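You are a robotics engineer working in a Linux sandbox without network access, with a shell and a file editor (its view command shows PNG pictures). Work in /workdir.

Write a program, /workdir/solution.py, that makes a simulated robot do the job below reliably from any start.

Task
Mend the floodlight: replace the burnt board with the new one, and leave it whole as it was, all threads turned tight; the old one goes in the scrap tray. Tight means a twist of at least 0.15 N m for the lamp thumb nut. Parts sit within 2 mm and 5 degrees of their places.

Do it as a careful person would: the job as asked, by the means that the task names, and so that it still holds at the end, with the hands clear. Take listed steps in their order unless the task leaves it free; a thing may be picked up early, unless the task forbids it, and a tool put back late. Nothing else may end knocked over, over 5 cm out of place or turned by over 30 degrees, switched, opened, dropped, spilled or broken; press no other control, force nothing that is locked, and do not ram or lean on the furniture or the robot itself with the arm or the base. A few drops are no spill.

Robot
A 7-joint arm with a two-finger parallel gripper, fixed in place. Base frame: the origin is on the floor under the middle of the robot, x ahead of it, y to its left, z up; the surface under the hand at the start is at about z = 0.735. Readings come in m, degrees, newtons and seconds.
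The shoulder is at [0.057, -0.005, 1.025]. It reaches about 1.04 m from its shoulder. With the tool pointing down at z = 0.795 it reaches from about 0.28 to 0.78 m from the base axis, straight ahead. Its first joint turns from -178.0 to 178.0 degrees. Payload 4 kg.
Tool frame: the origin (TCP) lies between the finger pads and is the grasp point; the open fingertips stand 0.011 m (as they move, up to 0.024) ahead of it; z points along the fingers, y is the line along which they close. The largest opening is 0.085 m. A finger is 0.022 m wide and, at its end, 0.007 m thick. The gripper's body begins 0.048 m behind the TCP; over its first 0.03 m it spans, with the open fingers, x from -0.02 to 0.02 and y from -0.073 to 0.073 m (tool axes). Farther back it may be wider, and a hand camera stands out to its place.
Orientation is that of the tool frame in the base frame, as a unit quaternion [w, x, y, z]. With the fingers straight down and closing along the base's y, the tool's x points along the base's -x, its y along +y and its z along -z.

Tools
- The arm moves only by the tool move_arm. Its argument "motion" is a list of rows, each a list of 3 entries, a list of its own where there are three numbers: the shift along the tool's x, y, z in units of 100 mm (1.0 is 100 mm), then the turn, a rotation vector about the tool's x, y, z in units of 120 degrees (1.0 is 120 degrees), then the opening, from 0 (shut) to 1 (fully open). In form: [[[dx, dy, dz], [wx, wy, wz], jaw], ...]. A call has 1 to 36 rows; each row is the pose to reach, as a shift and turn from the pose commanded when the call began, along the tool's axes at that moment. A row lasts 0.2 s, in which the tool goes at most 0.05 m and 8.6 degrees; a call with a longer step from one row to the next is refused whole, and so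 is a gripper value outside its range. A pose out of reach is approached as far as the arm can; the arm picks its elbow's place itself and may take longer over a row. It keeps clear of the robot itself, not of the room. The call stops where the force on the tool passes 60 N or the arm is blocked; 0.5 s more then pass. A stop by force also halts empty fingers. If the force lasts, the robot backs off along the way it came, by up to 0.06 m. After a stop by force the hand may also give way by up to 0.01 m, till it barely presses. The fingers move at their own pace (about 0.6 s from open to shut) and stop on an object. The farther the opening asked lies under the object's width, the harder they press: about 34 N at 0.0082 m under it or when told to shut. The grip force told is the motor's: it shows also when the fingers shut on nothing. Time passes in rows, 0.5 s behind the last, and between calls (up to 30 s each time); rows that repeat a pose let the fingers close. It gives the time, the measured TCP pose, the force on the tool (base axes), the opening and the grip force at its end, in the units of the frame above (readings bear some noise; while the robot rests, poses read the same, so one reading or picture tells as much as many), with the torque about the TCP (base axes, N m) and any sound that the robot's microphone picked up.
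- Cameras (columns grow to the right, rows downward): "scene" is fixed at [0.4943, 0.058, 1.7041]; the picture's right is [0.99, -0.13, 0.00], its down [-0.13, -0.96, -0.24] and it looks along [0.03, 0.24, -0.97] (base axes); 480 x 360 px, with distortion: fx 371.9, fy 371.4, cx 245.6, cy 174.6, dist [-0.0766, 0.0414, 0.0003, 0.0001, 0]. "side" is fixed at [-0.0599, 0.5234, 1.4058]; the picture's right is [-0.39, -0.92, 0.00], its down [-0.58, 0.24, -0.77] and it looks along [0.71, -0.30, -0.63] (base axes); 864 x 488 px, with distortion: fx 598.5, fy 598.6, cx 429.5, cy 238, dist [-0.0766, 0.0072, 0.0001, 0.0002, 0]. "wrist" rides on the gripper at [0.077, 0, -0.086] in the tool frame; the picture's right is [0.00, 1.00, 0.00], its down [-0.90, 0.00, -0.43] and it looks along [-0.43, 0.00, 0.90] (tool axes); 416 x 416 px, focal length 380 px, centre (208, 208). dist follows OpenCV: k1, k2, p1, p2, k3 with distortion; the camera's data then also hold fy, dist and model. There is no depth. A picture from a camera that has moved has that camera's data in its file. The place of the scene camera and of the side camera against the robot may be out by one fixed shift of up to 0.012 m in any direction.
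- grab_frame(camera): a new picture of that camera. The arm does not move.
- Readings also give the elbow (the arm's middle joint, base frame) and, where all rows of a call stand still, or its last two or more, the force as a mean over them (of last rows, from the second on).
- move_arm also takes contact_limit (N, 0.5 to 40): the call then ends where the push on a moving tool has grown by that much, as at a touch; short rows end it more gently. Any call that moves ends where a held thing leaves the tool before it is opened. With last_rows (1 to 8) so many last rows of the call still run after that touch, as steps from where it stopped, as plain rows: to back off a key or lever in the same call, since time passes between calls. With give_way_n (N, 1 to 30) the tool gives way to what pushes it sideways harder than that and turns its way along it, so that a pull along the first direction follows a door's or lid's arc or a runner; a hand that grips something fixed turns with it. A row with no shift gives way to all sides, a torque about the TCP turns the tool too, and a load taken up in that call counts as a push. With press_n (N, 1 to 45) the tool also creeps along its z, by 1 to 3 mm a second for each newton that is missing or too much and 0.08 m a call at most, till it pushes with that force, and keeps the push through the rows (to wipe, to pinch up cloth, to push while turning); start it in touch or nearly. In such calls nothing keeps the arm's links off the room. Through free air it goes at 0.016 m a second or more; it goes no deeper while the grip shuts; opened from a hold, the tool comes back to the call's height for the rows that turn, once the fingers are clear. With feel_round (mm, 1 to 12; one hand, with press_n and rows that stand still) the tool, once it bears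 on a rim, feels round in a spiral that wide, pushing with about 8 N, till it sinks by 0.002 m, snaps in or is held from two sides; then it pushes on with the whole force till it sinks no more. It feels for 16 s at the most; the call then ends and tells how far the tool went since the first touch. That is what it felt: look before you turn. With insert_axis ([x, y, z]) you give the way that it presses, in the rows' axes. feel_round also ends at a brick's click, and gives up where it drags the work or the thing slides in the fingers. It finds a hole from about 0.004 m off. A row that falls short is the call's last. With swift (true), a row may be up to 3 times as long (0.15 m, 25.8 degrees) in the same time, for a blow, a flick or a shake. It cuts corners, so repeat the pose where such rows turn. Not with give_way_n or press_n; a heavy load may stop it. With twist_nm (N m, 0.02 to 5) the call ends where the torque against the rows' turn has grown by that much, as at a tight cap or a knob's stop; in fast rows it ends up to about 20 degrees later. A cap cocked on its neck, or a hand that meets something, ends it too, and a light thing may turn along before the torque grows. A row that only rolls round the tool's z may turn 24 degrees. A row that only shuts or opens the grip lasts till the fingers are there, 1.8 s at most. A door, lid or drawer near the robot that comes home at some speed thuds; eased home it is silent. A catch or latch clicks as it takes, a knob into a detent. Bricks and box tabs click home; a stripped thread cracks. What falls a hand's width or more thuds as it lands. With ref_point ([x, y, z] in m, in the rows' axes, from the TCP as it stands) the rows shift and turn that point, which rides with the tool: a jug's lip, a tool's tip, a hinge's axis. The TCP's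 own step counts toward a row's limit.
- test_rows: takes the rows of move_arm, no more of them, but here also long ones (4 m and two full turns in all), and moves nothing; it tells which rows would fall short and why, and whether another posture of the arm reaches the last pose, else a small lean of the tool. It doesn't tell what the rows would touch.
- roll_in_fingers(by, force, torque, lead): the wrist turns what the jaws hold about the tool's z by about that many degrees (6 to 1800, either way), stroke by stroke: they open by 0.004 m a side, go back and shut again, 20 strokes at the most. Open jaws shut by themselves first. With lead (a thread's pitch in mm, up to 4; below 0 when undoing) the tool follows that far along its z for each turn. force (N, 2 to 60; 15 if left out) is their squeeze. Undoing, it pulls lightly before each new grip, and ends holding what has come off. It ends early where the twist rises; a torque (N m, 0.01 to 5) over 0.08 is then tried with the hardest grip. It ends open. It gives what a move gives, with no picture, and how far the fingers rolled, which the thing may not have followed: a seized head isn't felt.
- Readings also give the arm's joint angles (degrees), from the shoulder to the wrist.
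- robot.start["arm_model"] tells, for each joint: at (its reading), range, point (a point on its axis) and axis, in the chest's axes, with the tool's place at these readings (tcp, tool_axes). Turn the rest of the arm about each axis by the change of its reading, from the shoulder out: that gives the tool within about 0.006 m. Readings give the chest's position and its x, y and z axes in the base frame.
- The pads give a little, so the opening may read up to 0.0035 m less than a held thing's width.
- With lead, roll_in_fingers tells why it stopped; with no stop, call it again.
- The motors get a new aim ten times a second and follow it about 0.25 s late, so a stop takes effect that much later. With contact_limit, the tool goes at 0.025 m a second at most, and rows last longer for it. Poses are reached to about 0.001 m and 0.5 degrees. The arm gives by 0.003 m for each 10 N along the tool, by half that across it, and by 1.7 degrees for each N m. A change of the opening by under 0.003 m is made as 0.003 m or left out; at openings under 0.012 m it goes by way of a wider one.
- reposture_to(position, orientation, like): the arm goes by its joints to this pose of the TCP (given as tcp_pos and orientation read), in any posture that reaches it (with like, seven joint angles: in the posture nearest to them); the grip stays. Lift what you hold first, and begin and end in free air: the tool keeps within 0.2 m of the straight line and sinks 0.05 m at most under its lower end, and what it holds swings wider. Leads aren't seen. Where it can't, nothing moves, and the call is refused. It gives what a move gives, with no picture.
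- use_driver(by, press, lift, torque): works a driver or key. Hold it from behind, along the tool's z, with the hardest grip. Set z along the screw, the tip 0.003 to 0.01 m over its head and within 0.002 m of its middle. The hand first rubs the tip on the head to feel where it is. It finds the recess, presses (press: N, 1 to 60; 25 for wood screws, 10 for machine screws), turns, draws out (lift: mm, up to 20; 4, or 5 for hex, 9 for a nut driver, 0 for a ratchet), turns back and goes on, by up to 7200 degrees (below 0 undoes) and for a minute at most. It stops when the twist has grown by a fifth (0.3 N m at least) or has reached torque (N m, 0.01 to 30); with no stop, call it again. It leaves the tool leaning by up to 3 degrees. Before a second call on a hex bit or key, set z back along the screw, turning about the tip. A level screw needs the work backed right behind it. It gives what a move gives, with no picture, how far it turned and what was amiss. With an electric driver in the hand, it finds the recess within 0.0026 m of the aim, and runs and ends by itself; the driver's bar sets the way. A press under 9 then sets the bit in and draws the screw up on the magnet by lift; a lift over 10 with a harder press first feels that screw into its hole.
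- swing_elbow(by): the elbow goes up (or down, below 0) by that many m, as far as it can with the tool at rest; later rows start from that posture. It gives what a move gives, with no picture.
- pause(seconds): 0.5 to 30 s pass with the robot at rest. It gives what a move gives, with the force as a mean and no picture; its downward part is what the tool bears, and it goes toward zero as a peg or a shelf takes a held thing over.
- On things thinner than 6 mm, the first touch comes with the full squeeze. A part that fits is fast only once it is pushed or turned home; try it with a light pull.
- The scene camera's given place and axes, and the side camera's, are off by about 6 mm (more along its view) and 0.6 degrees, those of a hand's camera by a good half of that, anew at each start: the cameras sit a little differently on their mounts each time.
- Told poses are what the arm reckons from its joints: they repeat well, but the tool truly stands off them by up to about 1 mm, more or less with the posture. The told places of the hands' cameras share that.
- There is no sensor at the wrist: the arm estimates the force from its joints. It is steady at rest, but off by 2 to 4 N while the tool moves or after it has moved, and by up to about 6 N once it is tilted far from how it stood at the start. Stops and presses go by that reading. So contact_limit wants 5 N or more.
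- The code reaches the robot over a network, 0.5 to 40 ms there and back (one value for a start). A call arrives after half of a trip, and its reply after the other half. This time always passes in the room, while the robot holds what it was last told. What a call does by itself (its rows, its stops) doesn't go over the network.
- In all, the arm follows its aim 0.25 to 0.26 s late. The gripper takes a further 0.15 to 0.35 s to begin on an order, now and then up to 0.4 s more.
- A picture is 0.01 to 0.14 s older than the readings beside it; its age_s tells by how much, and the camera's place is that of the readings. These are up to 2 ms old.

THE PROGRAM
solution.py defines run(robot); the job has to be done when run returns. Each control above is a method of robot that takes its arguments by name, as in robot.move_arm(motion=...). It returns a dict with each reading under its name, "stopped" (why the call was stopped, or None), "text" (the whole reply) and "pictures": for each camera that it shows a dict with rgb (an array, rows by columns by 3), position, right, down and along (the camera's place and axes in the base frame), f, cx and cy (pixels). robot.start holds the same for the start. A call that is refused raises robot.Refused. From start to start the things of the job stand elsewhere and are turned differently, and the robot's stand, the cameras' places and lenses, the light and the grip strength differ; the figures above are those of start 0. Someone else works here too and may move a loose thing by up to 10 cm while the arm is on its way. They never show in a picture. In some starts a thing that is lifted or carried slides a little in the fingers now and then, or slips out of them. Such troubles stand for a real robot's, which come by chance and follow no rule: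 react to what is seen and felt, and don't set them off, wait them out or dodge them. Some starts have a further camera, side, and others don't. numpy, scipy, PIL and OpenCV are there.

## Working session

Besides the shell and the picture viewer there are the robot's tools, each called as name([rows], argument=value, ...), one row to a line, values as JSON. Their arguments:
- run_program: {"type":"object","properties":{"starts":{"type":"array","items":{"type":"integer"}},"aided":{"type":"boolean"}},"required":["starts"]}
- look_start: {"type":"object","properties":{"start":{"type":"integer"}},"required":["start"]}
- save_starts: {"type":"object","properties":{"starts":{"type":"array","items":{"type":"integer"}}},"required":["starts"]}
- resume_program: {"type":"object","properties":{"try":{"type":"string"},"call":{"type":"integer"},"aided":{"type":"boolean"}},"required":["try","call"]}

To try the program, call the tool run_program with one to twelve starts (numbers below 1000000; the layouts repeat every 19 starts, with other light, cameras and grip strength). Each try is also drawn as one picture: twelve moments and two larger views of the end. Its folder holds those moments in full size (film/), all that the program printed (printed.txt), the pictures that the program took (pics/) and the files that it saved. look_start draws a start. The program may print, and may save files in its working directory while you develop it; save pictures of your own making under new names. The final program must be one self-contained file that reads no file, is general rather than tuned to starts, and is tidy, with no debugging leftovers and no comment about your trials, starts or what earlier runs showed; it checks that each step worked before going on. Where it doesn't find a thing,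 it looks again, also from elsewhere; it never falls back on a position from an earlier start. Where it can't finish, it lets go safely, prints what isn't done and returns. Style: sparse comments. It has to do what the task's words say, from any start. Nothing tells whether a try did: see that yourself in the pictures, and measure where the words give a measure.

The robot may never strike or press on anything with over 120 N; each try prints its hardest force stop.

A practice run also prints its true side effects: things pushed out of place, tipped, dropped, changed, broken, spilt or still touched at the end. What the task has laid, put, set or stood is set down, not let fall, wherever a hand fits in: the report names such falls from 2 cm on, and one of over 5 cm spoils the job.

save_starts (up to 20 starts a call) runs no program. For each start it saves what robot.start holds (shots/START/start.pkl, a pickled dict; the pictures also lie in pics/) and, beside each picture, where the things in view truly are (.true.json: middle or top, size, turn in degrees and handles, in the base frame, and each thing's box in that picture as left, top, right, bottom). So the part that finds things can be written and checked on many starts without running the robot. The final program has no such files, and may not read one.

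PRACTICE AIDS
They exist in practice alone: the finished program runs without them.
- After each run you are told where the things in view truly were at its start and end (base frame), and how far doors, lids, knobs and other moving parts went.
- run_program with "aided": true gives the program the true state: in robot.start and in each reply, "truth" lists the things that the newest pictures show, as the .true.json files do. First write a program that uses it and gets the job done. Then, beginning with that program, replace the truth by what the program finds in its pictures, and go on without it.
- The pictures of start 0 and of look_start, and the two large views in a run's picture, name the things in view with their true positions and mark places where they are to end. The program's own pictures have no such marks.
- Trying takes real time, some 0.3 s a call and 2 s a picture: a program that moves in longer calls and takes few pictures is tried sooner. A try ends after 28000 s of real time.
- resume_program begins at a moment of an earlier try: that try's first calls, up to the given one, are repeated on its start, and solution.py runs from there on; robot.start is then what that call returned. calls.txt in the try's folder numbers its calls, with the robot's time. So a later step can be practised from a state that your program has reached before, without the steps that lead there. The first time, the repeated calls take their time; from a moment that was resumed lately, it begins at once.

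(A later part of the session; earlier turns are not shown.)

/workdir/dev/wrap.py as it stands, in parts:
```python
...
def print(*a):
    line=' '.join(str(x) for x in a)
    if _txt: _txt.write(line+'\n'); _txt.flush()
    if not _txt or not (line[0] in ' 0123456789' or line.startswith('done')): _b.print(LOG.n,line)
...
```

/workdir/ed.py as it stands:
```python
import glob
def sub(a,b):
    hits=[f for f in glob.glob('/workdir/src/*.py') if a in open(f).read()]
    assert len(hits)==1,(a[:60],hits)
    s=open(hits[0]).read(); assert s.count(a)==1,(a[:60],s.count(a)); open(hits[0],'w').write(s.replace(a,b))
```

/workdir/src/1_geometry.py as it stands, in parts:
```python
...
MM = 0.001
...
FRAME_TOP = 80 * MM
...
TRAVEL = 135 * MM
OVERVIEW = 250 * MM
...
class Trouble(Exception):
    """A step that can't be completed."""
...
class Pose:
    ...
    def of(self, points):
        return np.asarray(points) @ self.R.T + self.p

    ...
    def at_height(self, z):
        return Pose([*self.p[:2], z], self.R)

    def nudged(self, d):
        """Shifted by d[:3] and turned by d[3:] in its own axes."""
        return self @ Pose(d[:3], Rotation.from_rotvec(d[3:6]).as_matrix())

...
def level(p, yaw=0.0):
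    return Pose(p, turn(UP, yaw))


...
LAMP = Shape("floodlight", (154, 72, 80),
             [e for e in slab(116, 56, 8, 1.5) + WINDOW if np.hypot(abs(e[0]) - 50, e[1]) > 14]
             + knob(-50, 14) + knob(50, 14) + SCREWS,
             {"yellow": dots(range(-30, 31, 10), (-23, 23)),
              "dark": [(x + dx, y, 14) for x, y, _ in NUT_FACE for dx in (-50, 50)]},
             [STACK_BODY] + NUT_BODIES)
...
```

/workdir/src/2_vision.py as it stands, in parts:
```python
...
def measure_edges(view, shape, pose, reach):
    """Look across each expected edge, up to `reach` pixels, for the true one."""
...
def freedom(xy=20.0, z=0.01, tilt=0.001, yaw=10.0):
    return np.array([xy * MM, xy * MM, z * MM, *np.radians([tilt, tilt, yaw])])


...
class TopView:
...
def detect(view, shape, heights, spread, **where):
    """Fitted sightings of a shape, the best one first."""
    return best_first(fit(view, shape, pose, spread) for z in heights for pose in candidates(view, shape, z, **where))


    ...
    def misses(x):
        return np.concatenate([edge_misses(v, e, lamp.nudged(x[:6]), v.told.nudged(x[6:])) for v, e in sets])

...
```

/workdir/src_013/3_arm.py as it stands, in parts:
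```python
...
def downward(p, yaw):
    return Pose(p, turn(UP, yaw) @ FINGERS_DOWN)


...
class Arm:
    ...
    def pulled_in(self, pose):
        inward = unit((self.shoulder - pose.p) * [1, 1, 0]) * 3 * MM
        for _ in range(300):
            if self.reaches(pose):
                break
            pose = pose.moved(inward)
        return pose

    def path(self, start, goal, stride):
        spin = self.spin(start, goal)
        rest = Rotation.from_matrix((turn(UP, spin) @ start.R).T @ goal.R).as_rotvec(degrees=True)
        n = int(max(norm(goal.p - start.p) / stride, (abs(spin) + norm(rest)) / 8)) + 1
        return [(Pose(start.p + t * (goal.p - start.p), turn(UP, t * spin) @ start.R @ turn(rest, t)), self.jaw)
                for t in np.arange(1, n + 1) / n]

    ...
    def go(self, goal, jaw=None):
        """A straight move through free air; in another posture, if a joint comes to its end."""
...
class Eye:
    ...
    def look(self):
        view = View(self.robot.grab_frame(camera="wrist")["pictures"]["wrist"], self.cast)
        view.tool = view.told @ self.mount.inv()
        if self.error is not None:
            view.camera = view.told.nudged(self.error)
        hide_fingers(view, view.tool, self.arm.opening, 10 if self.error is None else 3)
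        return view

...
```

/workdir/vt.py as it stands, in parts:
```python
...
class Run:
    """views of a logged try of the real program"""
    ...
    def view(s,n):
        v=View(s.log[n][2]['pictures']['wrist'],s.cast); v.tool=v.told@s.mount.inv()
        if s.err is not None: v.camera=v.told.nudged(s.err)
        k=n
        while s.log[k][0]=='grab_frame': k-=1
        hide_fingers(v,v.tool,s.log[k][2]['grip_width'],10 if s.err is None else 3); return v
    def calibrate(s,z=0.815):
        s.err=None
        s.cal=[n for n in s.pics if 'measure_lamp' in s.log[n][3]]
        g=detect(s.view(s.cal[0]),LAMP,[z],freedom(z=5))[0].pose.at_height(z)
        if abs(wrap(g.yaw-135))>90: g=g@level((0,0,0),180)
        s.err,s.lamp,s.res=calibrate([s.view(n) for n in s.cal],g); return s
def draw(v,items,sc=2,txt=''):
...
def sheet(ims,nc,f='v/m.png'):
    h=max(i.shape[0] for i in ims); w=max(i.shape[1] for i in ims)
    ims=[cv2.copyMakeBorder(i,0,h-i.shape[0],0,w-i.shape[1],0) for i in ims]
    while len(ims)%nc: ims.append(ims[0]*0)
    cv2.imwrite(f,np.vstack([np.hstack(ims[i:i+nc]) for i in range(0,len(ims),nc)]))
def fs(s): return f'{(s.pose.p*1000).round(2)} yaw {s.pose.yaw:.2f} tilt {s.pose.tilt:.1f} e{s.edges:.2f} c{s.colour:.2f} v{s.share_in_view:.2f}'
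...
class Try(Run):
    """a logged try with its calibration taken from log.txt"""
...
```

```bash
cd /workdir; cat > t29.py <<'E'
from vt import *
r=Run(sys.argv[1])
cal=[n for n in r.pics if 'measure_lamp' in r.log[n][3]]
lamp=level([0.4739,0.4004,0.815],135.3)
ims=[]
for n in cal:
    v=r.view(n)
    ss=detect(v,LAMP,[lamp.p[2]],freedom(z=8,tilt=0.6),near=lamp.p,radius=0.03,yaw=lamp.yaw)
    print(n,[fs(s) for s in ss], v.noise)
    ims.append(draw(v,[(LAMP,ss[0].pose)] if ss else [],1,str(n)))
sheet(ims,3)
E
python3 t29.py 016_start61
```

```text
5 ['[474.14 400.3  803.48] yaw 135.29 tilt 0.1 e0.97 c1.00 v1.00', '[460.86 412.65 806.71] yaw 135.67 tilt 0.2 e0.54 c0.38 v1.00', '[486.25 388.2  803.95] yaw 135.31 tilt 0.1 e0.49 c0.25 v1.00', '[451.91 422.08 804.42] yaw 135.37 tilt 0.1 e0.46 c0.00 v0.89'] 1.8465524196624756
7 ['[470.83 396.33 804.2 ] yaw 135.29 tilt 0.1 e0.96 c1.00 v1.00', '[507.64 429.77 813.49] yaw 127.15 tilt 0.1 e0.24 c0.43 v1.00', '[489.15 388.17 821.56] yaw 134.96 tilt 0.1 e0.39 c0.17 v1.00', '[461.76 415.86 822.72] yaw 135.13 tilt 0.2 e0.41 c0.12 v1.00'] 1.909713912010193
9 ['[466.2 400.4 803.7] yaw 135.35 tilt 0.1 e0.93 c1.00 v1.00', '[483.68 379.14 816.13] yaw 135.29 tilt 0.3 e0.38 c0.54 v0.97', '[453.78 412.35 805.19] yaw 135.41 tilt 0.2 e0.57 c0.25 v1.00', '[494.43 368.43 816.11] yaw 135.38 tilt 0.1 e0.36 c0.37 v0.79'] 1.995343017578125
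11 ['[465.56 399.13 813.02] yaw 135.29 tilt 0.4 e0.40 c0.75 v1.00', '[475.01 390.13 811.19] yaw 135.26 tilt 0.4 e0.32 c0.92 v1.00', '[490.05 379.2  814.17] yaw 139.96 tilt 0.2 e0.22 c0.38 v0.84', '[452.74 416.05 815.15] yaw 129.38 tilt 0.3 e0.22 c0.00 v1.00'] 1.9737470626831055
13 ['[473.42 401.18 811.32] yaw 135.37 tilt 0.7 e0.39 c0.87 v0.96', '[484.91 390.13 811.79] yaw 135.27 tilt 1.0 e0.32 c0.43 v0.94', '[462.98 412.06 812.14] yaw 135.30 tilt 1.2 e0.33 c0.29 v0.94', '[495.25 378.91 813.  ] yaw 131.92 tilt 0.1 e0.18 c0.00 v0.80'] 1.8935962200164795
15 ['[475.11 401.73 808.01] yaw 135.65 tilt 0.9 e0.49 c0.92 v1.00', '[464.55 411.93 813.16] yaw 132.14 tilt 0.4 e0.21 c0.75 v0.99', '[487.55 388.26 807.3 ] yaw 134.26 tilt 0.6 e0.26 c0.12 v1.00', '[453.27 422.05 813.47] yaw 139.85 tilt 0.1 e0.18 c0.16 v0.80'] 1.911926794052124
```

View /workdir/v/m.png

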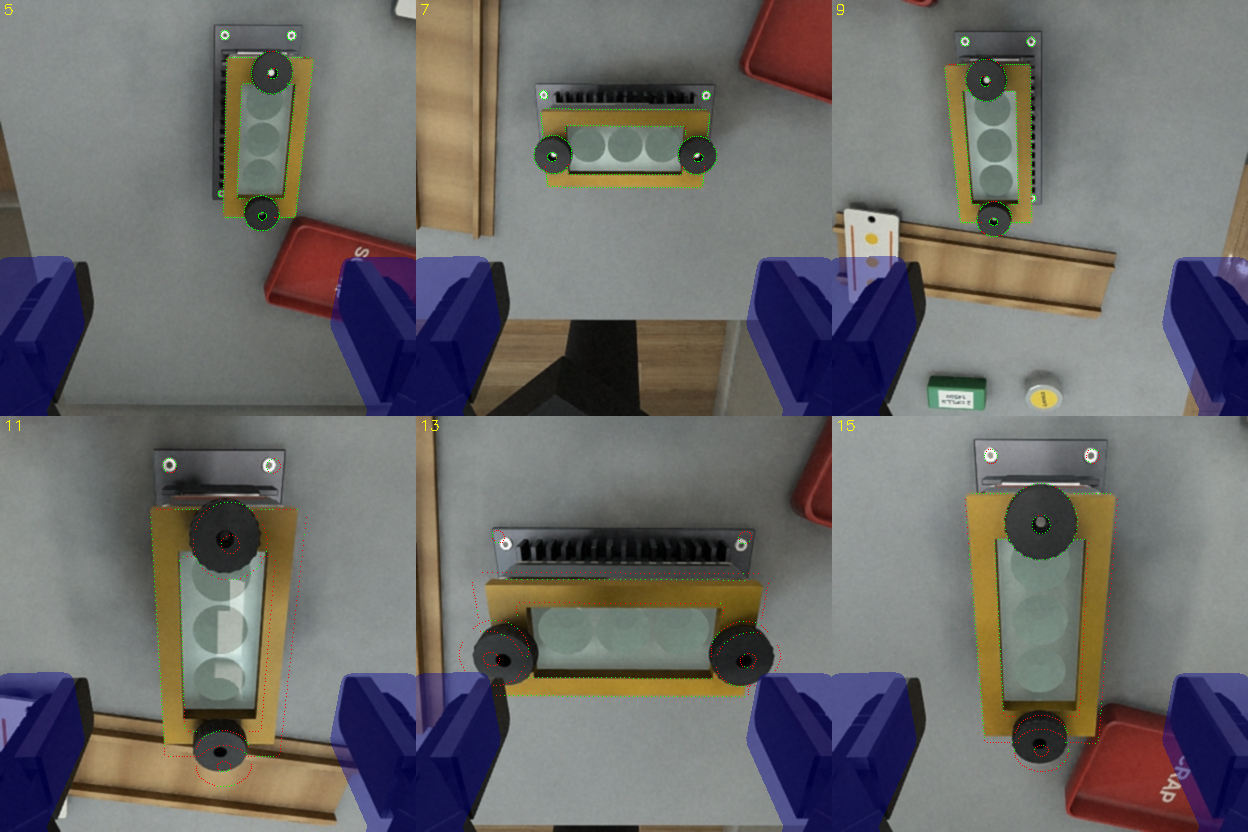

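```bash
cd /workdir; cat > e1.py <<'E'
from ed import sub
sub('''    x, sets = np.zeros(12), []
    for view in views:
        view.camera = view.told
        for seen in detect(view, LAMP, [lamp.p[2]], freedom(z=8, tilt=0.6), near=lamp.p, radius=0.03, yaw=lamp.yaw)[:1]:
            if seen.edges > 0.6:
                sets.append((view, measure_edges(view, LAMP, seen.pose, 2)))
    if len(sets) < 4:
        raise Trouble("the floodlight doesn't show clearly enough")
''','''    x, sets, z = np.zeros(12), [], lamp.p[2]
    for view in views:
        view.camera = view.told
        for height in z + np.array([0, -6, 6, -12, 12]) * MM:
            found = detect(view, LAMP, [height], freedom(z=8, tilt=0.6), near=lamp.p, radius=0.03, yaw=lamp.yaw)
            if found and found[0].edges > 0.65:
                sets.append((view, measure_edges(view, LAMP, found[0].pose, 2)))
                z = found[0].pose.p[2]
                break
    if len(sets) < 4:
        raise Trouble("the floodlight doesn't show clearly enough")
''')
sub('''    return x[6:], lamp.nudged(x[:6]), float(np.median(np.abs(misses(x))))
''','''    return x[6:], lamp.nudged(x[:6]), float(np.median(np.abs(misses(x))))
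''')
E
python3 e1.py; cat > t30.py <<'E'
from vt import *
import os
for d in sorted(glob.glob('runs/01[0-6]_*')):
    name=os.path.basename(d)
    if len(sys.argv)>1 and sys.argv[1] not in name: continue
    try:
        r=Run(name); 
        cal=[n for n in r.pics if 'measure_lamp' in r.log[n][3]]
        if not cal: continue
        t=time.time(); r.calibrate()
        print(name,(r.err[:3]*1000).round(1),np.degrees(r.err[3:]).round(2),(r.lamp.p*1000).round(2),round(r.lamp.yaw,2),round(r.res,2),round(time.time()-t,1),flush=True)
    except Exception as e: print(name,'ERR',repr(e))
E
python3 t30.py 016; grep -h calibrate runs/016*/log.txt runs/013*/log.txt | cut -c1-200; cat runs/016_start61/printed.txt | tail; ls runs/016_start61/film
```

```text
016_start53 [ 0.3  1.1 -2.2] [-0.22 -0.04  0.21] [505.4  434.78 815.  ] 134.85 0.16 2.3
016_start56 [-2.1  0.7 -7.6] [ 0.16  0.06 -0.3 ] [470.18 258.14 815.  ] 135.15 0.2 2.5
016_start57 [ 0.9 -1.7  2.2] [ 0.16 -0.08 -0.28] [540.57 258.5  815.  ] 135.46 0.21 2.5
016_start58 [-2.8  1.9  0.5] [-0.02 -0.09 -0.02] [576.53 292.83 815.  ] 134.95 0.2 2.5
016_start59 [-0.2 -0.5  1.2] [-0.05 -0.17  0.4 ] [399.23 329.12 815.  ] 134.41 0.25 2.6
016_start61 [ -3.8   2.1 -11.9] [-0.04  0.16  0.15] [470.51 400.57 815.  ] 135.18 0.38 2.4
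      calibrate [ 0.29  1.09 -2.24] [-0.22 -0.04  0.21] [505.4 434.8 815. ] y134.8 t0.0 res 0.16
      calibrate [ 0.29  1.12 -2.31] [-0.22 -0.04  0.21] [505.4 434.8 815.1] y134.8 t0.0 res 0.16
      calibrate [-2.07  0.72 -7.55] [ 0.16  0.06 -0.3 ] [470.2 258.1 815. ] y135.2 t0.0 res 0.19
      calibrate [-2.08  0.75 -7.63] [ 0.16  0.06 -0.3 ] [470.2 258.1 815.1] y135.2 t0.0 res 0.20
      calibrate [ 0.92 -1.69  2.16] [ 0.16 -0.08 -0.28] [540.6 258.5 815. ] y135.5 t0.0 res 0.21
      calibrate [ 0.92 -1.95  2.7 ] [ 0.16 -0.08 -0.28] [540.6 258.5 814.4] y135.5 t0.0 res 0.21
      calibrate [-2.8   1.92  0.45] [-0.02 -0.1  -0.01] [576.5 292.8 815. ] y134.9 t0.0 res 0.21
      calibrate [-2.81  2.13  0.02] [-0.02 -0.1  -0.01] [576.5 292.8 815.5] y134.9 t0.0 res 0.21
      calibrate [-0.25 -0.49  1.25] [-0.05 -0.17  0.4 ] [399.2 329.1 815. ] y134.4 t0.0 res 0.25
      calibrate [-0.25 -0.3   0.83] [-0.05 -0.17  0.4 ] [399.2 329.1 815.5] y134.4 t0.0 res 0.25
      calibrate [-2.02  1.73  1.72] [-0.42 -0.15 -0.09] [469.7 399.8 815. ] y135.1 t0.0 res 0.26
      calibrate [-2.01  2.27  0.58] [-0.42 -0.16 -0.08] [469.7 399.8 816.3] y135.1 t0.0 res 0.26
      calibrate [-5.33  0.08 -0.15] [0.06 0.43 0.25] [505.9 293.3 815. ] y135.1 t0.0 res 0.23
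      calibrate [-5.33 -0.27  0.57] [0.06 0.43 0.25] [505.9 293.3 814.2] y135.1 t0.0 res 0.23
      calibrate [-0.17 -0.11  6.09] [ 0.13  0.2  -0.04] [505.1 435.6 815. ] y135.0 t0.0 res 0.36
      calibrate [-0.14  0.4   5.02] [ 0.13  0.2  -0.02] [505.1 435.6 816.2] y135.0 t0.0 res 0.36
      calibrate [ 0.26  1.17 -2.16] [-0.2  -0.04  0.25] [505.3 434.7 815. ] y134.8 t0.0 res 0.20
      calibrate [ 0.26  1.2  -2.24] [-0.2  -0.04  0.25] [505.3 434.7 815.1] y134.8 t0.0 res 0.20
      calibrate [-4.19  0.72  3.34] [0.02 0.25 0.04] [611.7 329.1 815. ] y135.3 t0.0 res 0.19
      calibrate [-4.19  0.71  3.35] [0.02 0.25 0.03] [611.7 329.1 815. ] y135.3 t0.0 res 0.19
      calibrate [-1.83 -0.93  2.17] [ 0.02 -0.49  0.21] [540.  470.7 815. ] y134.9 t0.0 res 0.30
      calibrate [-1.82 -0.5   1.29] [ 0.02 -0.5   0.21] [540.  470.7 816. ] y134.9 t0.0 res 0.30
15 Not done, from this step on: find the things (the floodlight doesn't show clearly enough).
00_0s.png
01_0s.png
02_15s.png
03_15s.png
04_23s.png
05_23s.png
06_31s.png
07_31s.png
08_37s.png
09_37s.png
10_37s.png
11_37s.png
```

```bash
cd /workdir; cat c.sh k.sh odd.py; cat dev/inject.py; cat dev/plan.json; python3 odd.py 016_start59 | cut -c1-220 | head -60
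```

```text
#!/bin/bash
# c.sh RUN FROM TO
sed -n "/^$2 /,/^$3 /p" runs/$1/log.txt | sed -e 's/out of reach, approached as far as the arm can//' -e 's/(1 is at the shoulder)//' -e 's/; the commanded pose is now the measured one//' -e 's/>straight_to//' -e 's/>_inj_run//' -e 's/_check_hold>//' -e 's/ j [-0-9 ]*/ /' -e 's/stopped in row//' | cut -c1-${4:-150}
#!/bin/bash
# k.sh RUN FROM TO : key lines only
./c.sh $1 $2 $3 115 | grep -v ' go t\|>go t\|detect.* e0.[0-5]\|e0.[0-5]. c.... v....$\|s $\|travel>feel_to.*/0 $\|c0.[0-3]. v' | awk '/fit|detect/{if(f++>0)next; sub(/ *(fit|detect) [a-z ]*/," "); sub(/ \|.*/,""); printf "%s\n",$0; next} /PIC/{f=0; printf "%s PIC",$1; p=1; next} {if(p)printf "\n"; p=0; print}' | grep -v '^$' | sed -e 's/ t[0-9.]* \[/ [/' -e 's/  */ /g'
"""odd.py RUNGLOB : unusual events in the logs"""
import sys,glob,re,numpy as np
for d in sorted(glob.glob(f'runs/{sys.argv[1]}*')):
    try: L=open(d+'/log.txt').read().split('\n')
    except OSError: continue
    print('==',d.split('/')[1]); n=0; step=0; lasth=None; where=''; seen=set()
    for l in L:
        m=re.match(r'(\d+) (PIC )?(\S*)',l)
        if m: n=int(m[1]); where=m[3]
        if l.startswith('done'): step+=1; lasth=None; continue
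        out=None
        if l and l[0] not in ' 0123456789': out=l
        elif 'REFUSED' in l or 'sound' in l or 'heard' in l: out=l[:230]
        elif step and 'detect' in l and 'tray' not in l and (n,'d') not in seen: out=l.strip().split('|')[0]; seen.add((n,'d'))
        elif 'HOLD' in l:
            h=np.array([float(x) for x in re.findall(r'-?\d+\.?\d*',l)])
            d_=h[:6]-h[6:12]
            if abs(d_[:3]).max()>1.2 or abs(d_[3:5]).max()>1.5: out=l.strip()
            lasth=h
        elif ' fit ' in l and step and (n,'f') not in seen:
            seen.add((n,'f')); e=float(re.search(r' e(\d\.\d+)',l)[1])
            if e<0.62: out=l.strip()
        elif '|' in l and m and 'CONTACT' not in l and 'torque asked' not in l: out=l[:260]
        elif 'CONTACT' in l and re.search('pick_up|unscrew|lift|travel|drag',where): out=l[:120]
        if m and re.search('(stack|start_thread)>go',where):
            if (step,'g') in seen: out='RETRY '+l[:100]
            seen.add((step,'g'))
        if out: print(f'  s{step} {n} {where.split(">")[-1]}:',out)
# ======== fault injection (development only)
import os as _os, re as _re, json as _json
_start=int(_re.search(r'start(\d+)',_os.getcwd())[1])
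# step number -> [kind, mm]; steps: 1,2 nuts off; 3 frame 4 pane 5 reflector 6 spacer 7 burnt; 8 board 9 spacer 10 reflector 11 pane 12 frame; 13,14 nuts on
_PLAN={int(k):v for k,v in _json.load(open('/workdir/dev/plan.json')).get(str(_start),{}).items()}
_S={'step':0,'origin':None}
_arm_run=Arm.run
def _inj_run(self,rows,**o):
    f=_PLAN.get(_S['step'])
    if self.load and f and f[0] in ('up','far','left'):
        if _S['origin'] is None: _S['origin']=self.load.seat if _S['step']<8 else self.load.pose
        org=_S['origin']
        def val(p):
            q=p@self.load.hold
            if f[0]=='left': return -gap_xy(q,self.load.seat)
            return q.p[2]-org.p[2] if f[0]=='up' else gap_xy(q,org)
        lim=f[1]*MM*(-1 if f[0]=='left' else 1)
        prev=self.aim
        for i,(p,j) in enumerate(rows):
            if val(p)>lim:
                t=np.clip((lim-val(prev))/(val(p)-val(prev)+1e-9),0,1)
                mid=Pose(prev.p+t*(p.p-prev.p),p.R); del _PLAN[_S['step']]
                print('INJECT',_S['step'],f)
                _arm_run(self,rows[:i]+[(mid,j)]*2)
                return _arm_run(self,[(mid,self.load.shape.width+5*MM)])
            prev=p
    return _arm_run(self,rows,**o)
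Arm.run=_inj_run
_steps=Repair.steps
def _push(self,part,y,dx=0):
    arm=self.arm; loc=self.lamp.inv().of(part.pose.p); half=part.shape.width/2
    print('INJECT push',part.shape.name,loc.round(3))
    def at(yy): return downward(self.lamp.of([loc[0]+dx*MM,yy,-FRAME_TOP+3*MM+fingertip(0)]),self.lamp.yaw-90)
    self.travel(at(loc[1]+half+20*MM),0); arm.run(arm.path(arm.aim,at(y*MM+half+11*MM),4*MM)); arm.go(arm.aim.moved(self.lamp.R[:,1]*5*MM)); self.rise()
def _inj_steps(self):
    for i,(n,s) in enumerate(_steps(self)):
        _S['step'],_S['origin']=i,None
        f=_PLAN.get(i)
        if f and f[0]=='push': _push(self,{10:self.covers[1],13:self.nuts[0],14:self.nuts[1]}[i],*f[1:])
        if f and f[0]=='stop': return
        yield n,s
Repair.steps=_inj_steps
{"53":{"4":["far",6],"6":["far",35],"7":["far",40],"14":["up",30]},
 "56":{"4":["far",20],"6":["far",45],"10":["up",20],"13":["up",25]},
 "57":{"3":["far",60],"4":["far",120],"5":["far",90],"14":["push",50]},
 "58":{"5":["far",200],"6":["far",55],"9":["left",60],"11":["left",30]},
 "59":{"1":["far",40],"2":["far",80],"8":["left",80],"10":["left",100],"12":["left",60]},
 "61":{"1":["far",100],"2":["up",30],"13":["up",35],"14":["left",40]}}
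== 016_start59
  s1 44 go: INJECT 1 ['far', 40]
  s1 46 go: Looking again: the thumb nut slipped out of the fingers.
  s1 48 : fit thumb nut [366.5 364.9 823.6] y134.1 t1.4 e0.23 c0.00 v0.78
  s1 48 : detect thumb nut 0.1s [364.4 333.1 752.2] y0.0 t0.9 e0.63 c1.00 v1.00 
  s1 49 go: 49 look_at>travel>go t175.8 [367.3 323.2 870.3] F [-1.2, -0.9, 1.6] w85.3/0 j 11 44 -58 100 43 60 49  {'heard': 'thud'}
  s1 50 look_at: fit thumb nut [367.2 324.7 750.3] y134.1 t1.0 e0.15 c0.33 v1.00
  s1 50 look_at: detect thumb nut 0.2s [496.3 242.  765.3] y-0.4 t3.8 e0.42 c1.00 v1.00 
  s1 52 look_at: fit thumb nut [363.6 329.  753.4] y134.1 t1.0 e0.33 c0.00 v1.00
  s1 52 look_at: detect thumb nut 0.4s [465.7 256.1 767.8] y0.0 t2.8 e0.59 c1.00 v1.00 
  s1 54 look_at: fit thumb nut [364.  322.6 748.2] y134.1 t0.4 e0.28 c0.00 v1.00
  s1 54 look_at: detect thumb nut 0.6s [403.  362.3 756.2] y1.5 t2.3 e0.67 c1.00 v1.00 
  s1 56 look_at: fit thumb nut [366.5 325.1 745.8] y132.2 t1.7 e0.50 c0.50 v1.00
  s1 56 look_at: detect thumb nut 0.4s [428.6 258.1 758.2] y-0.1 t0.4 e0.50 c1.00 v1.00 
  s1 58 look_at: fit thumb nut [367.6 322.8 748.8] y134.1 t0.5 e0.47 c0.92 v1.00
  s1 58 look_at: detect thumb nut 0.6s [337.7 358.4 763.8] y-0.1 t0.8 e0.53 c1.00 v1.00 
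  s1 61 pick_up: fit thumb nut [499.2 227.3 764.5] y-125.0 t0.2 e0.05 c0.10 v1.00
  s1 61 pick_up: detect thumb nut 0.1s [436.1 269.2 748.8] y-0.0 t1.4 e0.41 c0.83 v0.82 
  s1 64 look_at: fit thumb nut [499.1 222.4 758.2] y-127.6 t0.5 e0.19 c0.10 v1.00
  s1 64 look_at: detect thumb nut 0.1s [452.2 313.2 744.9] y-0.0 t1.9 e0.46 c1.00 v1.00 
  s1 66 look_at: fit thumb nut [497.6 224.7 759.1] y-123.2 t0.3 e0.17 c0.00 v1.00
  s1 66 look_at: detect thumb nut 0.4s [449.9 315.7 743.8] y3.6 t1.2 e0.47 c0.75 v1.00 
  s1 68 look_at: fit thumb nut [498.9 222.3 758.2] y-120.5 t1.2 e0.02 c0.00 v1.00
  s1 68 look_at: detect thumb nut 0.3s [379.  313.4 755.4] y-0.1 t2.5 e0.49 c1.00 v1.00 
  s1 70 look_at: fit thumb nut [498.8 226.7 760.5] y-122.6 t0.7 e0.00 c0.00 v1.00
  s1 70 look_at: detect thumb nut 0.3s [412.1 347.  764. ] y0.0 t0.6 e0.54 c1.00 v1.00 
  s1 72 feel_to: 72 pick_up>travel>feel_to t221.9 [611.6 525.  868.3] F [-1.0, 0.9, -0.1] w33.1/0 j 38 73 -41 16 41 84 65 | stopped in ro
  s1 73 feel_to: 73 pick_up>travel>feel_to t223.2 [611.8 524.4 865. ] F [-0.6, -0.4, 1.9] w33.1/0 j 37 72 -41 20 40 82 64 | stopped in ro
  s1 74 feel_to: 74 pick_up>travel>feel_to t224.8 [610.9 524.2 847.8] F [-0.7, 0.0, 0.2] w33.1/0 j 37 73 -41 20 40 81 64 | stopped in row
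  s1 75 feel_to: 75 pick_up>travel>feel_to t226.5 [611.8 524.8 831.1] F [-0.7, -0.5, 2.5] w33.1/0 j 37 74 -40 23 40 78 63 | stopped in ro
  s1 76 pick_up: fit thumb nut [614.1 527.3 760.8] y-60.8 t0.3 e0.16 c0.10 v1.00
  s1 76 pick_up: detect thumb nut 0.1s [636.7 503.5 748.2] y0.0 t1.0 e0.49 c0.92 v1.00 
  s1 79 feel_to: 79 pick_up>travel>feel_to t239.9 [631.2 504.3 814.4] F [-0.8, -0.5, 1.2] w33.1/0 j 51 89 130 27 -128 98 -4 | stopped in 
  s1 80 feel_to: 80 pick_up>travel>feel_to t241.3 [631.1 503.4 807.9] F [-0.3, -1.1, 1.1] w33.1/0 j 52 90 129 29 -128 98 -2 | stopped in 
  s1 81 feel_to: 81 pick_up>travel>feel_to t242.5 [631.6 504.2 807.6] F [-0.1, -1.7, 1.5] w33.1/0 j 52 90 128 30 -127 98 -2 | stopped in 
  s1 82 pick_up: fit thumb nut [632.7 506.9 753.8] y-152.2 t3.9 e0.52 c1.00 v1.00
  s1 82 pick_up: detect thumb nut 0.1s [667.9 521.7 765.4] y0.0 t1.4 e0.40 c0.83 v1.00 
  s1 86 look_at: fit thumb nut [633.  506.9 763.2] y-162.6 t4.0 e0.48 c0.40 v1.00
  s1 86 look_at: detect thumb nut 0.2s [432.6 336.6 748.2] y0.1 t1.3 e0.62 c1.00 v0.74 
  s1 88 feel_to: 88 pick_up>travel>feel_to t252.3 [436.1 337.4 838.2] F [-0.9, 0.4, 1.7] w33.6/0 j 81 77 99 93 -77 98 54 | stopped in row
  s1 89 feel_to: 89 pick_up>travel>feel_to t253.3 [436.  337.2 838.2] F [-0.8, 0.3, 1.8] w33.1/0 j 81 77 99 93 -77 98 54 | stopped in row
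  s1 90 pick_up: detect thumb nut 0.2s [390.2 375.9 754.2] y0.0 t1.3 e0.56 c1.00 v1.00 
  s1 93 look_at: detect thumb nut 0.2s [423.2 337.2 743.1] y-0.1 t1.8 e0.64 c1.00 v1.00 
  s1 95 feel_to: 95 pick_up>travel>feel_to t263.1 [410.8 359.1 838.4] F [-0.4, -1.0, 3.2] w33.1/0 j 85 75 96 93 -74 95 54 | stopped in ro
  s1 96 feel_to: 96 pick_up>travel>feel_to t264.1 [410.9 359.3 838.4] F [0.0, -0.8, 2.0] w33.1/0 j 85 74 95 93 -74 94 54 | stopped in row
  s1 97 pick_up: fit thumb nut [410.5 359.7 761.2] y0.1 t0.9 e0.53 c1.00 v1.00
  s1 97 pick_up: detect thumb nut 0.1s [405.9 353.1 742. ] y-0.0 t0.6 e0.60 c1.00 v1.00 
  s1 100 look_at: fit thumb nut [412.2 358.8 759.6] y0.0 t1.0 e0.23 c0.00 v1.00
  s1 100 look_at: detect thumb nut 0.2s [479.3 268.1 750.6] y-0.0 t1.0 e0.43 c1.00 v0.69 
  s1 102 look_at: fit thumb nut [409.2 358.1 759.2] y1.5 t0.7 e0.45 c0.75 v1.00
  s1 102 look_at: detect thumb nut 0.6s [452.3 250.  769.2] y0.0 t2.6 e0.60 c1.00 v1.00 
  s1 104 pick_up: fit thumb nut [428.8 305.2 845.9] y-0.3 t1.3 e0.21 c0.92 v1.00
  s1 104 pick_up: detect thumb nut 0.1s [476.1 258.3 750.8] y-0.0 t2.0 e0.35 c1.00 v1.00 
  s1 106 look_at: fit thumb nut [426.8 306.8 848.4] y-0.1 t2.4 e0.17 c0.42 v1.00
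  s1 106 look_at: detect thumb nut 0.2s [453.5 295.2 765.9] y-0.0 t1.9 e0.36 c0.92 v1.00 
  s1 108 look_at: fit thumb nut [429.  305.4 844. ] y-0.1 t1.6 e0.26 c0.83 v1.00
  s1 108 look_at: detect thumb nut 0.4s [446.9 272.3 747.9] y-0.1 t0.9 e0.38 c0.92 v1.00 
  s1 110 look_at: fit thumb nut [429.  307.5 844.7] y-0.1 t1.3 e0.37 c0.33 v1.00
  s1 110 look_at: detect thumb nut 0.5s [437.6 327.3 748.6] y0.0 t0.6 e0.60 c1.00 v1.00 
  s1 112 feel_to: 112 pick_up>travel>feel_to t290.3 [440.  328.5 838.3] F [-0.6, -0.9, 2.5] w33.6/0 j 80 62 79 93 -62 79 50 | stopped in r
```

```bash
cd /workdir; cat > e2.py <<'E'
from ed import sub
sub('''    if len(sets) < 4:
        raise Trouble("the floodlight doesn't show clearly enough")
''','''    if len(sets) < 4:
        return x[6:], lamp, np.inf
''')
sub('''    def measure_lamp(self):
        """Views from three sides tell the lamp's place and the camera's error; a touch tells the height."""
        arm, views = self.arm, []
        for height, forward, sides in ((OVERVIEW, 40 * MM, (0, -90, -180)), (TRAVEL, 0, (-180, -90, 0))):
            for side in sides:
                over = self.lamp.of([0, 0 if side == -90 else forward, height - FRAME_TOP])
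                arm.go(arm.pulled_in(downward(over, self.lamp.yaw + side)))
                views.append(self.eye.look())
        _, lamp, _ = calibrate(views, self.lamp)
        opening = 40 * MM
''','''    def lamp_views(self, twist):
        for height, forward, sides in ((OVERVIEW, 40 * MM, (0, -90, -180)), (TRAVEL, 0, (-180, -90, 0))):
            for side in sides:
                over = self.lamp.of([0, 0 if side == -90 else forward, height - FRAME_TOP])
                self.arm.go(self.arm.pulled_in(downward(over, self.lamp.yaw + side + twist)))
                yield self.eye.look()

    def measure_lamp(self):
        """Views from three sides tell the lamp's place and the camera's error; a touch tells the height."""
        arm, opening = self.arm, 40 * MM
        for twist in (0, -20, 20):
            views = list(self.lamp_views(twist))
            _, lamp, misfit = calibrate(views, self.lamp)
            if misfit < 1:
                break
        else:
            raise Trouble("the floodlight doesn't show clearly enough")
''')
sub('''        self.eye.error, lamp, residual = calibrate(views, lamp.at_height(top))
        if residual > 1.2:
''','''        self.eye.error, lamp, misfit = calibrate(views, lamp.at_height(top))
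        if misfit > 1.2:
''')
E
python3 e2.py; cat dev/wrap.py | head -80; python3 odd.py 016_start53 | cut -c1-200 | grep -A12 "INJECT 7"; ls runs/016_start53/film
```

```text
# ======== development logging (not part of the final program)
import pickle as _pickle, time as _time, traceback as _tb, sys as _sys, glob as _glob
np.set_printoptions(suppress=True, linewidth=200)
import builtins as _b
_txt=None if globals().get('OFFLINE') else open('log.txt','w')
def print(*a):
    line=' '.join(str(x) for x in a)
    if _txt: _txt.write(line+'\n'); _txt.flush()
    if not _txt or not (line[0] in ' 0123456789' or line.startswith('done')): _b.print(LOG.n,line)
def _ps(p): return f'{(p.p*1000).round(1)} y{p.yaw:.1f} t{p.tilt:.1f}'
def _fs(s): return f'{_ps(s.pose)} e{s.edges:.2f} c{s.colour:.2f} v{s.share_in_view:.2f}'
def _where():
    names=[f.name for f in _tb.extract_stack() if f.name not in ('<module>','_run_code','_run_module_as_main','main','run','call','<lambda>','_where','wrapped','<genexpr>','<listcomp>','_run','carry','steps','look','_inj_run','straight_to','_check_hold')]
    return '>'.join(names[-3:])
class _Log:
    def __init__(s, robot, replay=None, upto=0):
        s.robot=robot; s.Refused=robot.Refused; s.replay=replay; s.upto=upto; s.n=0; s.views=[]
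        s.start=replay[0][2] if replay else robot.start
        s.log=[('start',{},s.start,'')]
    def __getattr__(s,name):
        def call(**kw):
            s.n+=1; w=_where()
            if s.replay and s.n<=s.upto:
                if s.replay[s.n][0]!=name: raise RuntimeError(f'replay diverges at {s.n}: {name} vs {s.replay[s.n][0]} {w}')
                r=s.replay[s.n][2]
            else:
                try: r=getattr(s.robot,name)(**kw)
                except s.Refused as e:
                    print(s.n,'REFUSED',name,e,kw); s.n-=1; raise
            s.log.append((name,kw,r,w))
            if name=='grab_frame': print(s.n,'PIC',w)
            else:
                ex={k:v for k,v in r.items() if k not in ('stopped','text','time','tcp_pos','orientation','contact_force','wrist_torque','grip_width','finger_force','joint angles','elbow',"joints allow a turn about the tool's z of",'chest position','chest axes','truth','pictures','mean force') and not k.startswith('stopped in')}
                print(s.n,w,f"t{r.get('time')}",(np.array(r['tcp_pos'])*1000).round(1),'F',r['contact_force'],f"w{r['grip_width']*1000:.1f}/{r['finger_force']:.0f}",'j',*[int(j) for j in r['joint angles']],('| '+r['stopped'].replace("the force on the tool changed by as much as was asked; the commanded pose now lies on the row's line, as far along as the tool got",'CONTACT')) if r['stopped'] else '',ex or '')
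            if name=='grab_frame' and r.get('truth') is not None:
                s.truth=r['truth']
            return r
        return call
_depth=[0]
def _trace(name,show):
    f=globals()[name]
    def wrapped(*a,**k):
        _depth[0]+=1; t=_time.process_time()
        try: out=f(*a,**k)
        finally: _depth[0]-=1
        if not _depth[0]: show(a,out,_time.process_time()-t)
        return out
    globals()[name]=wrapped
FITS=[]
_last=[None,0]
def _showfit(a,o,t):
    if globals().get('OFFLINE'): FITS.append((LOG.n,a[0],a[1],o))
    key=(LOG.n,a[1].name); _last[1]=_last[1]+1 if _last[0]==key else 0; _last[0]=key
    if _last[1]<4: print('      fit',a[1].name,_fs(o))
def _showdet(a,o,t):
    if o and globals().get('OFFLINE'): FITS.append((LOG.n,a[0],a[1],o[0]))
    print(f'      detect {a[1].name} {t:.1f}s',' | '.join(_fs(s) for s in o[:2]))
_trace('fit',_showfit); _trace('detect',_showdet)
_trace('calibrate',lambda a,o,t:print('      calibrate',(o[0][:3]*1000).round(2),np.degrees(o[0][3:]).round(2),_ps(o[1]),f'res {o[2]:.2f}'))
_ch=Repair.check_hold
def _check_hold(self,part,*a,**k):
    b=part.hold; v=_ch(self,part,*a,**k); h=part.hold
    print('      HOLD',(h.p*1000).round(2),Rotation.from_matrix(h.R@FINGERS_DOWN).as_rotvec(degrees=True).round(1),'was',(b.p*1000).round(2),Rotation.from_matrix(b.R@FINGERS_DOWN).as_rotvec(degrees=True).round(1)); return v
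Repair.check_hold=_check_hold
_run=run
def run(robot):
    global LOG
    replay=_pickle.load(open(_glob.glob(REPLAY[0])[0],'rb')) if REPLAY else None
    LOG=_Log(robot,replay,REPLAY[1] if REPLAY else 0)
    try: _run(LOG)
    except Exception: print(_tb.format_exc())
    finally:
        if not globals().get('OFFLINE'): _pickle.dump(LOG.log,open('log.pkl','wb'))
  s7 195 feel_to: INJECT 7 ['far', 40]
  s7 197 go: Looking again: the burnt board slipped out of the fingers.
  s7 199 : fit burnt board [505.3 435.3 776.4] y135.0 t11.4 e0.44 c0.00 v0.92
  s7 199 : detect burnt board 2.5s [622.4 378.5 735.5] y94.2 t0.9 e0.62 c0.00 v0.79 
  s7 201 look_at: fit burnt board [538.1 414.7 745.5] y135.4 t6.0 e0.37 c0.00 v1.00
  s7 201 look_at: detect burnt board 2.2s [622.7 378.9 736. ] y94.0 t1.5 e0.59 c0.00 v1.00 
  s7 203 look_at: fit burnt board [540.2 414.3 741.5] y134.4 t5.4 e0.53 c0.00 v1.00
  s7 203 look_at: detect burnt board 5.1s [621.9 378.1 735. ] y94.4 t0.5 e0.62 c0.00 v1.00 
  s7 205 look_at: fit burnt board [539.4 412.7 740.1] y136.5 t7.9 e0.47 c0.00 v1.00
  s7 205 look_at: detect burnt board 4.7s [620.5 379.8 738.8] y94.6 t0.2 e0.65 c0.00 v1.00 
  s7 207 look_at: fit burnt board [537.5 416.9 726.1] y133.4 t7.8 e0.32 c0.00 v1.00
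  s7 207 look_at: detect burnt board 5.7s [460.7 610.9 743.2] y139.0 t1.7 e0.59 c0.17 v1.00 
  s7 209 look_at: detect burnt board 7.0s [467.8 597.7 731.1] y136.7 t15.1 e0.50 c0.00 v1.00 
00_0s.png
01_36s.png
02_68s.png
03_98s.png
04_128s.png
05_170s.png
06_215s.png
07_276s.png
08_343s.png
09_455s.png
10_574s.png
11_680s.png
```

```bash
cd /workdir; python3 - <<'E'
from vt import *
r=Try('016_start53')
ims=[draw(r.view(n),[],1,str(n)) for n in (199,201,205)]
sheet(ims,3)
E
```

```text
(no output)
```

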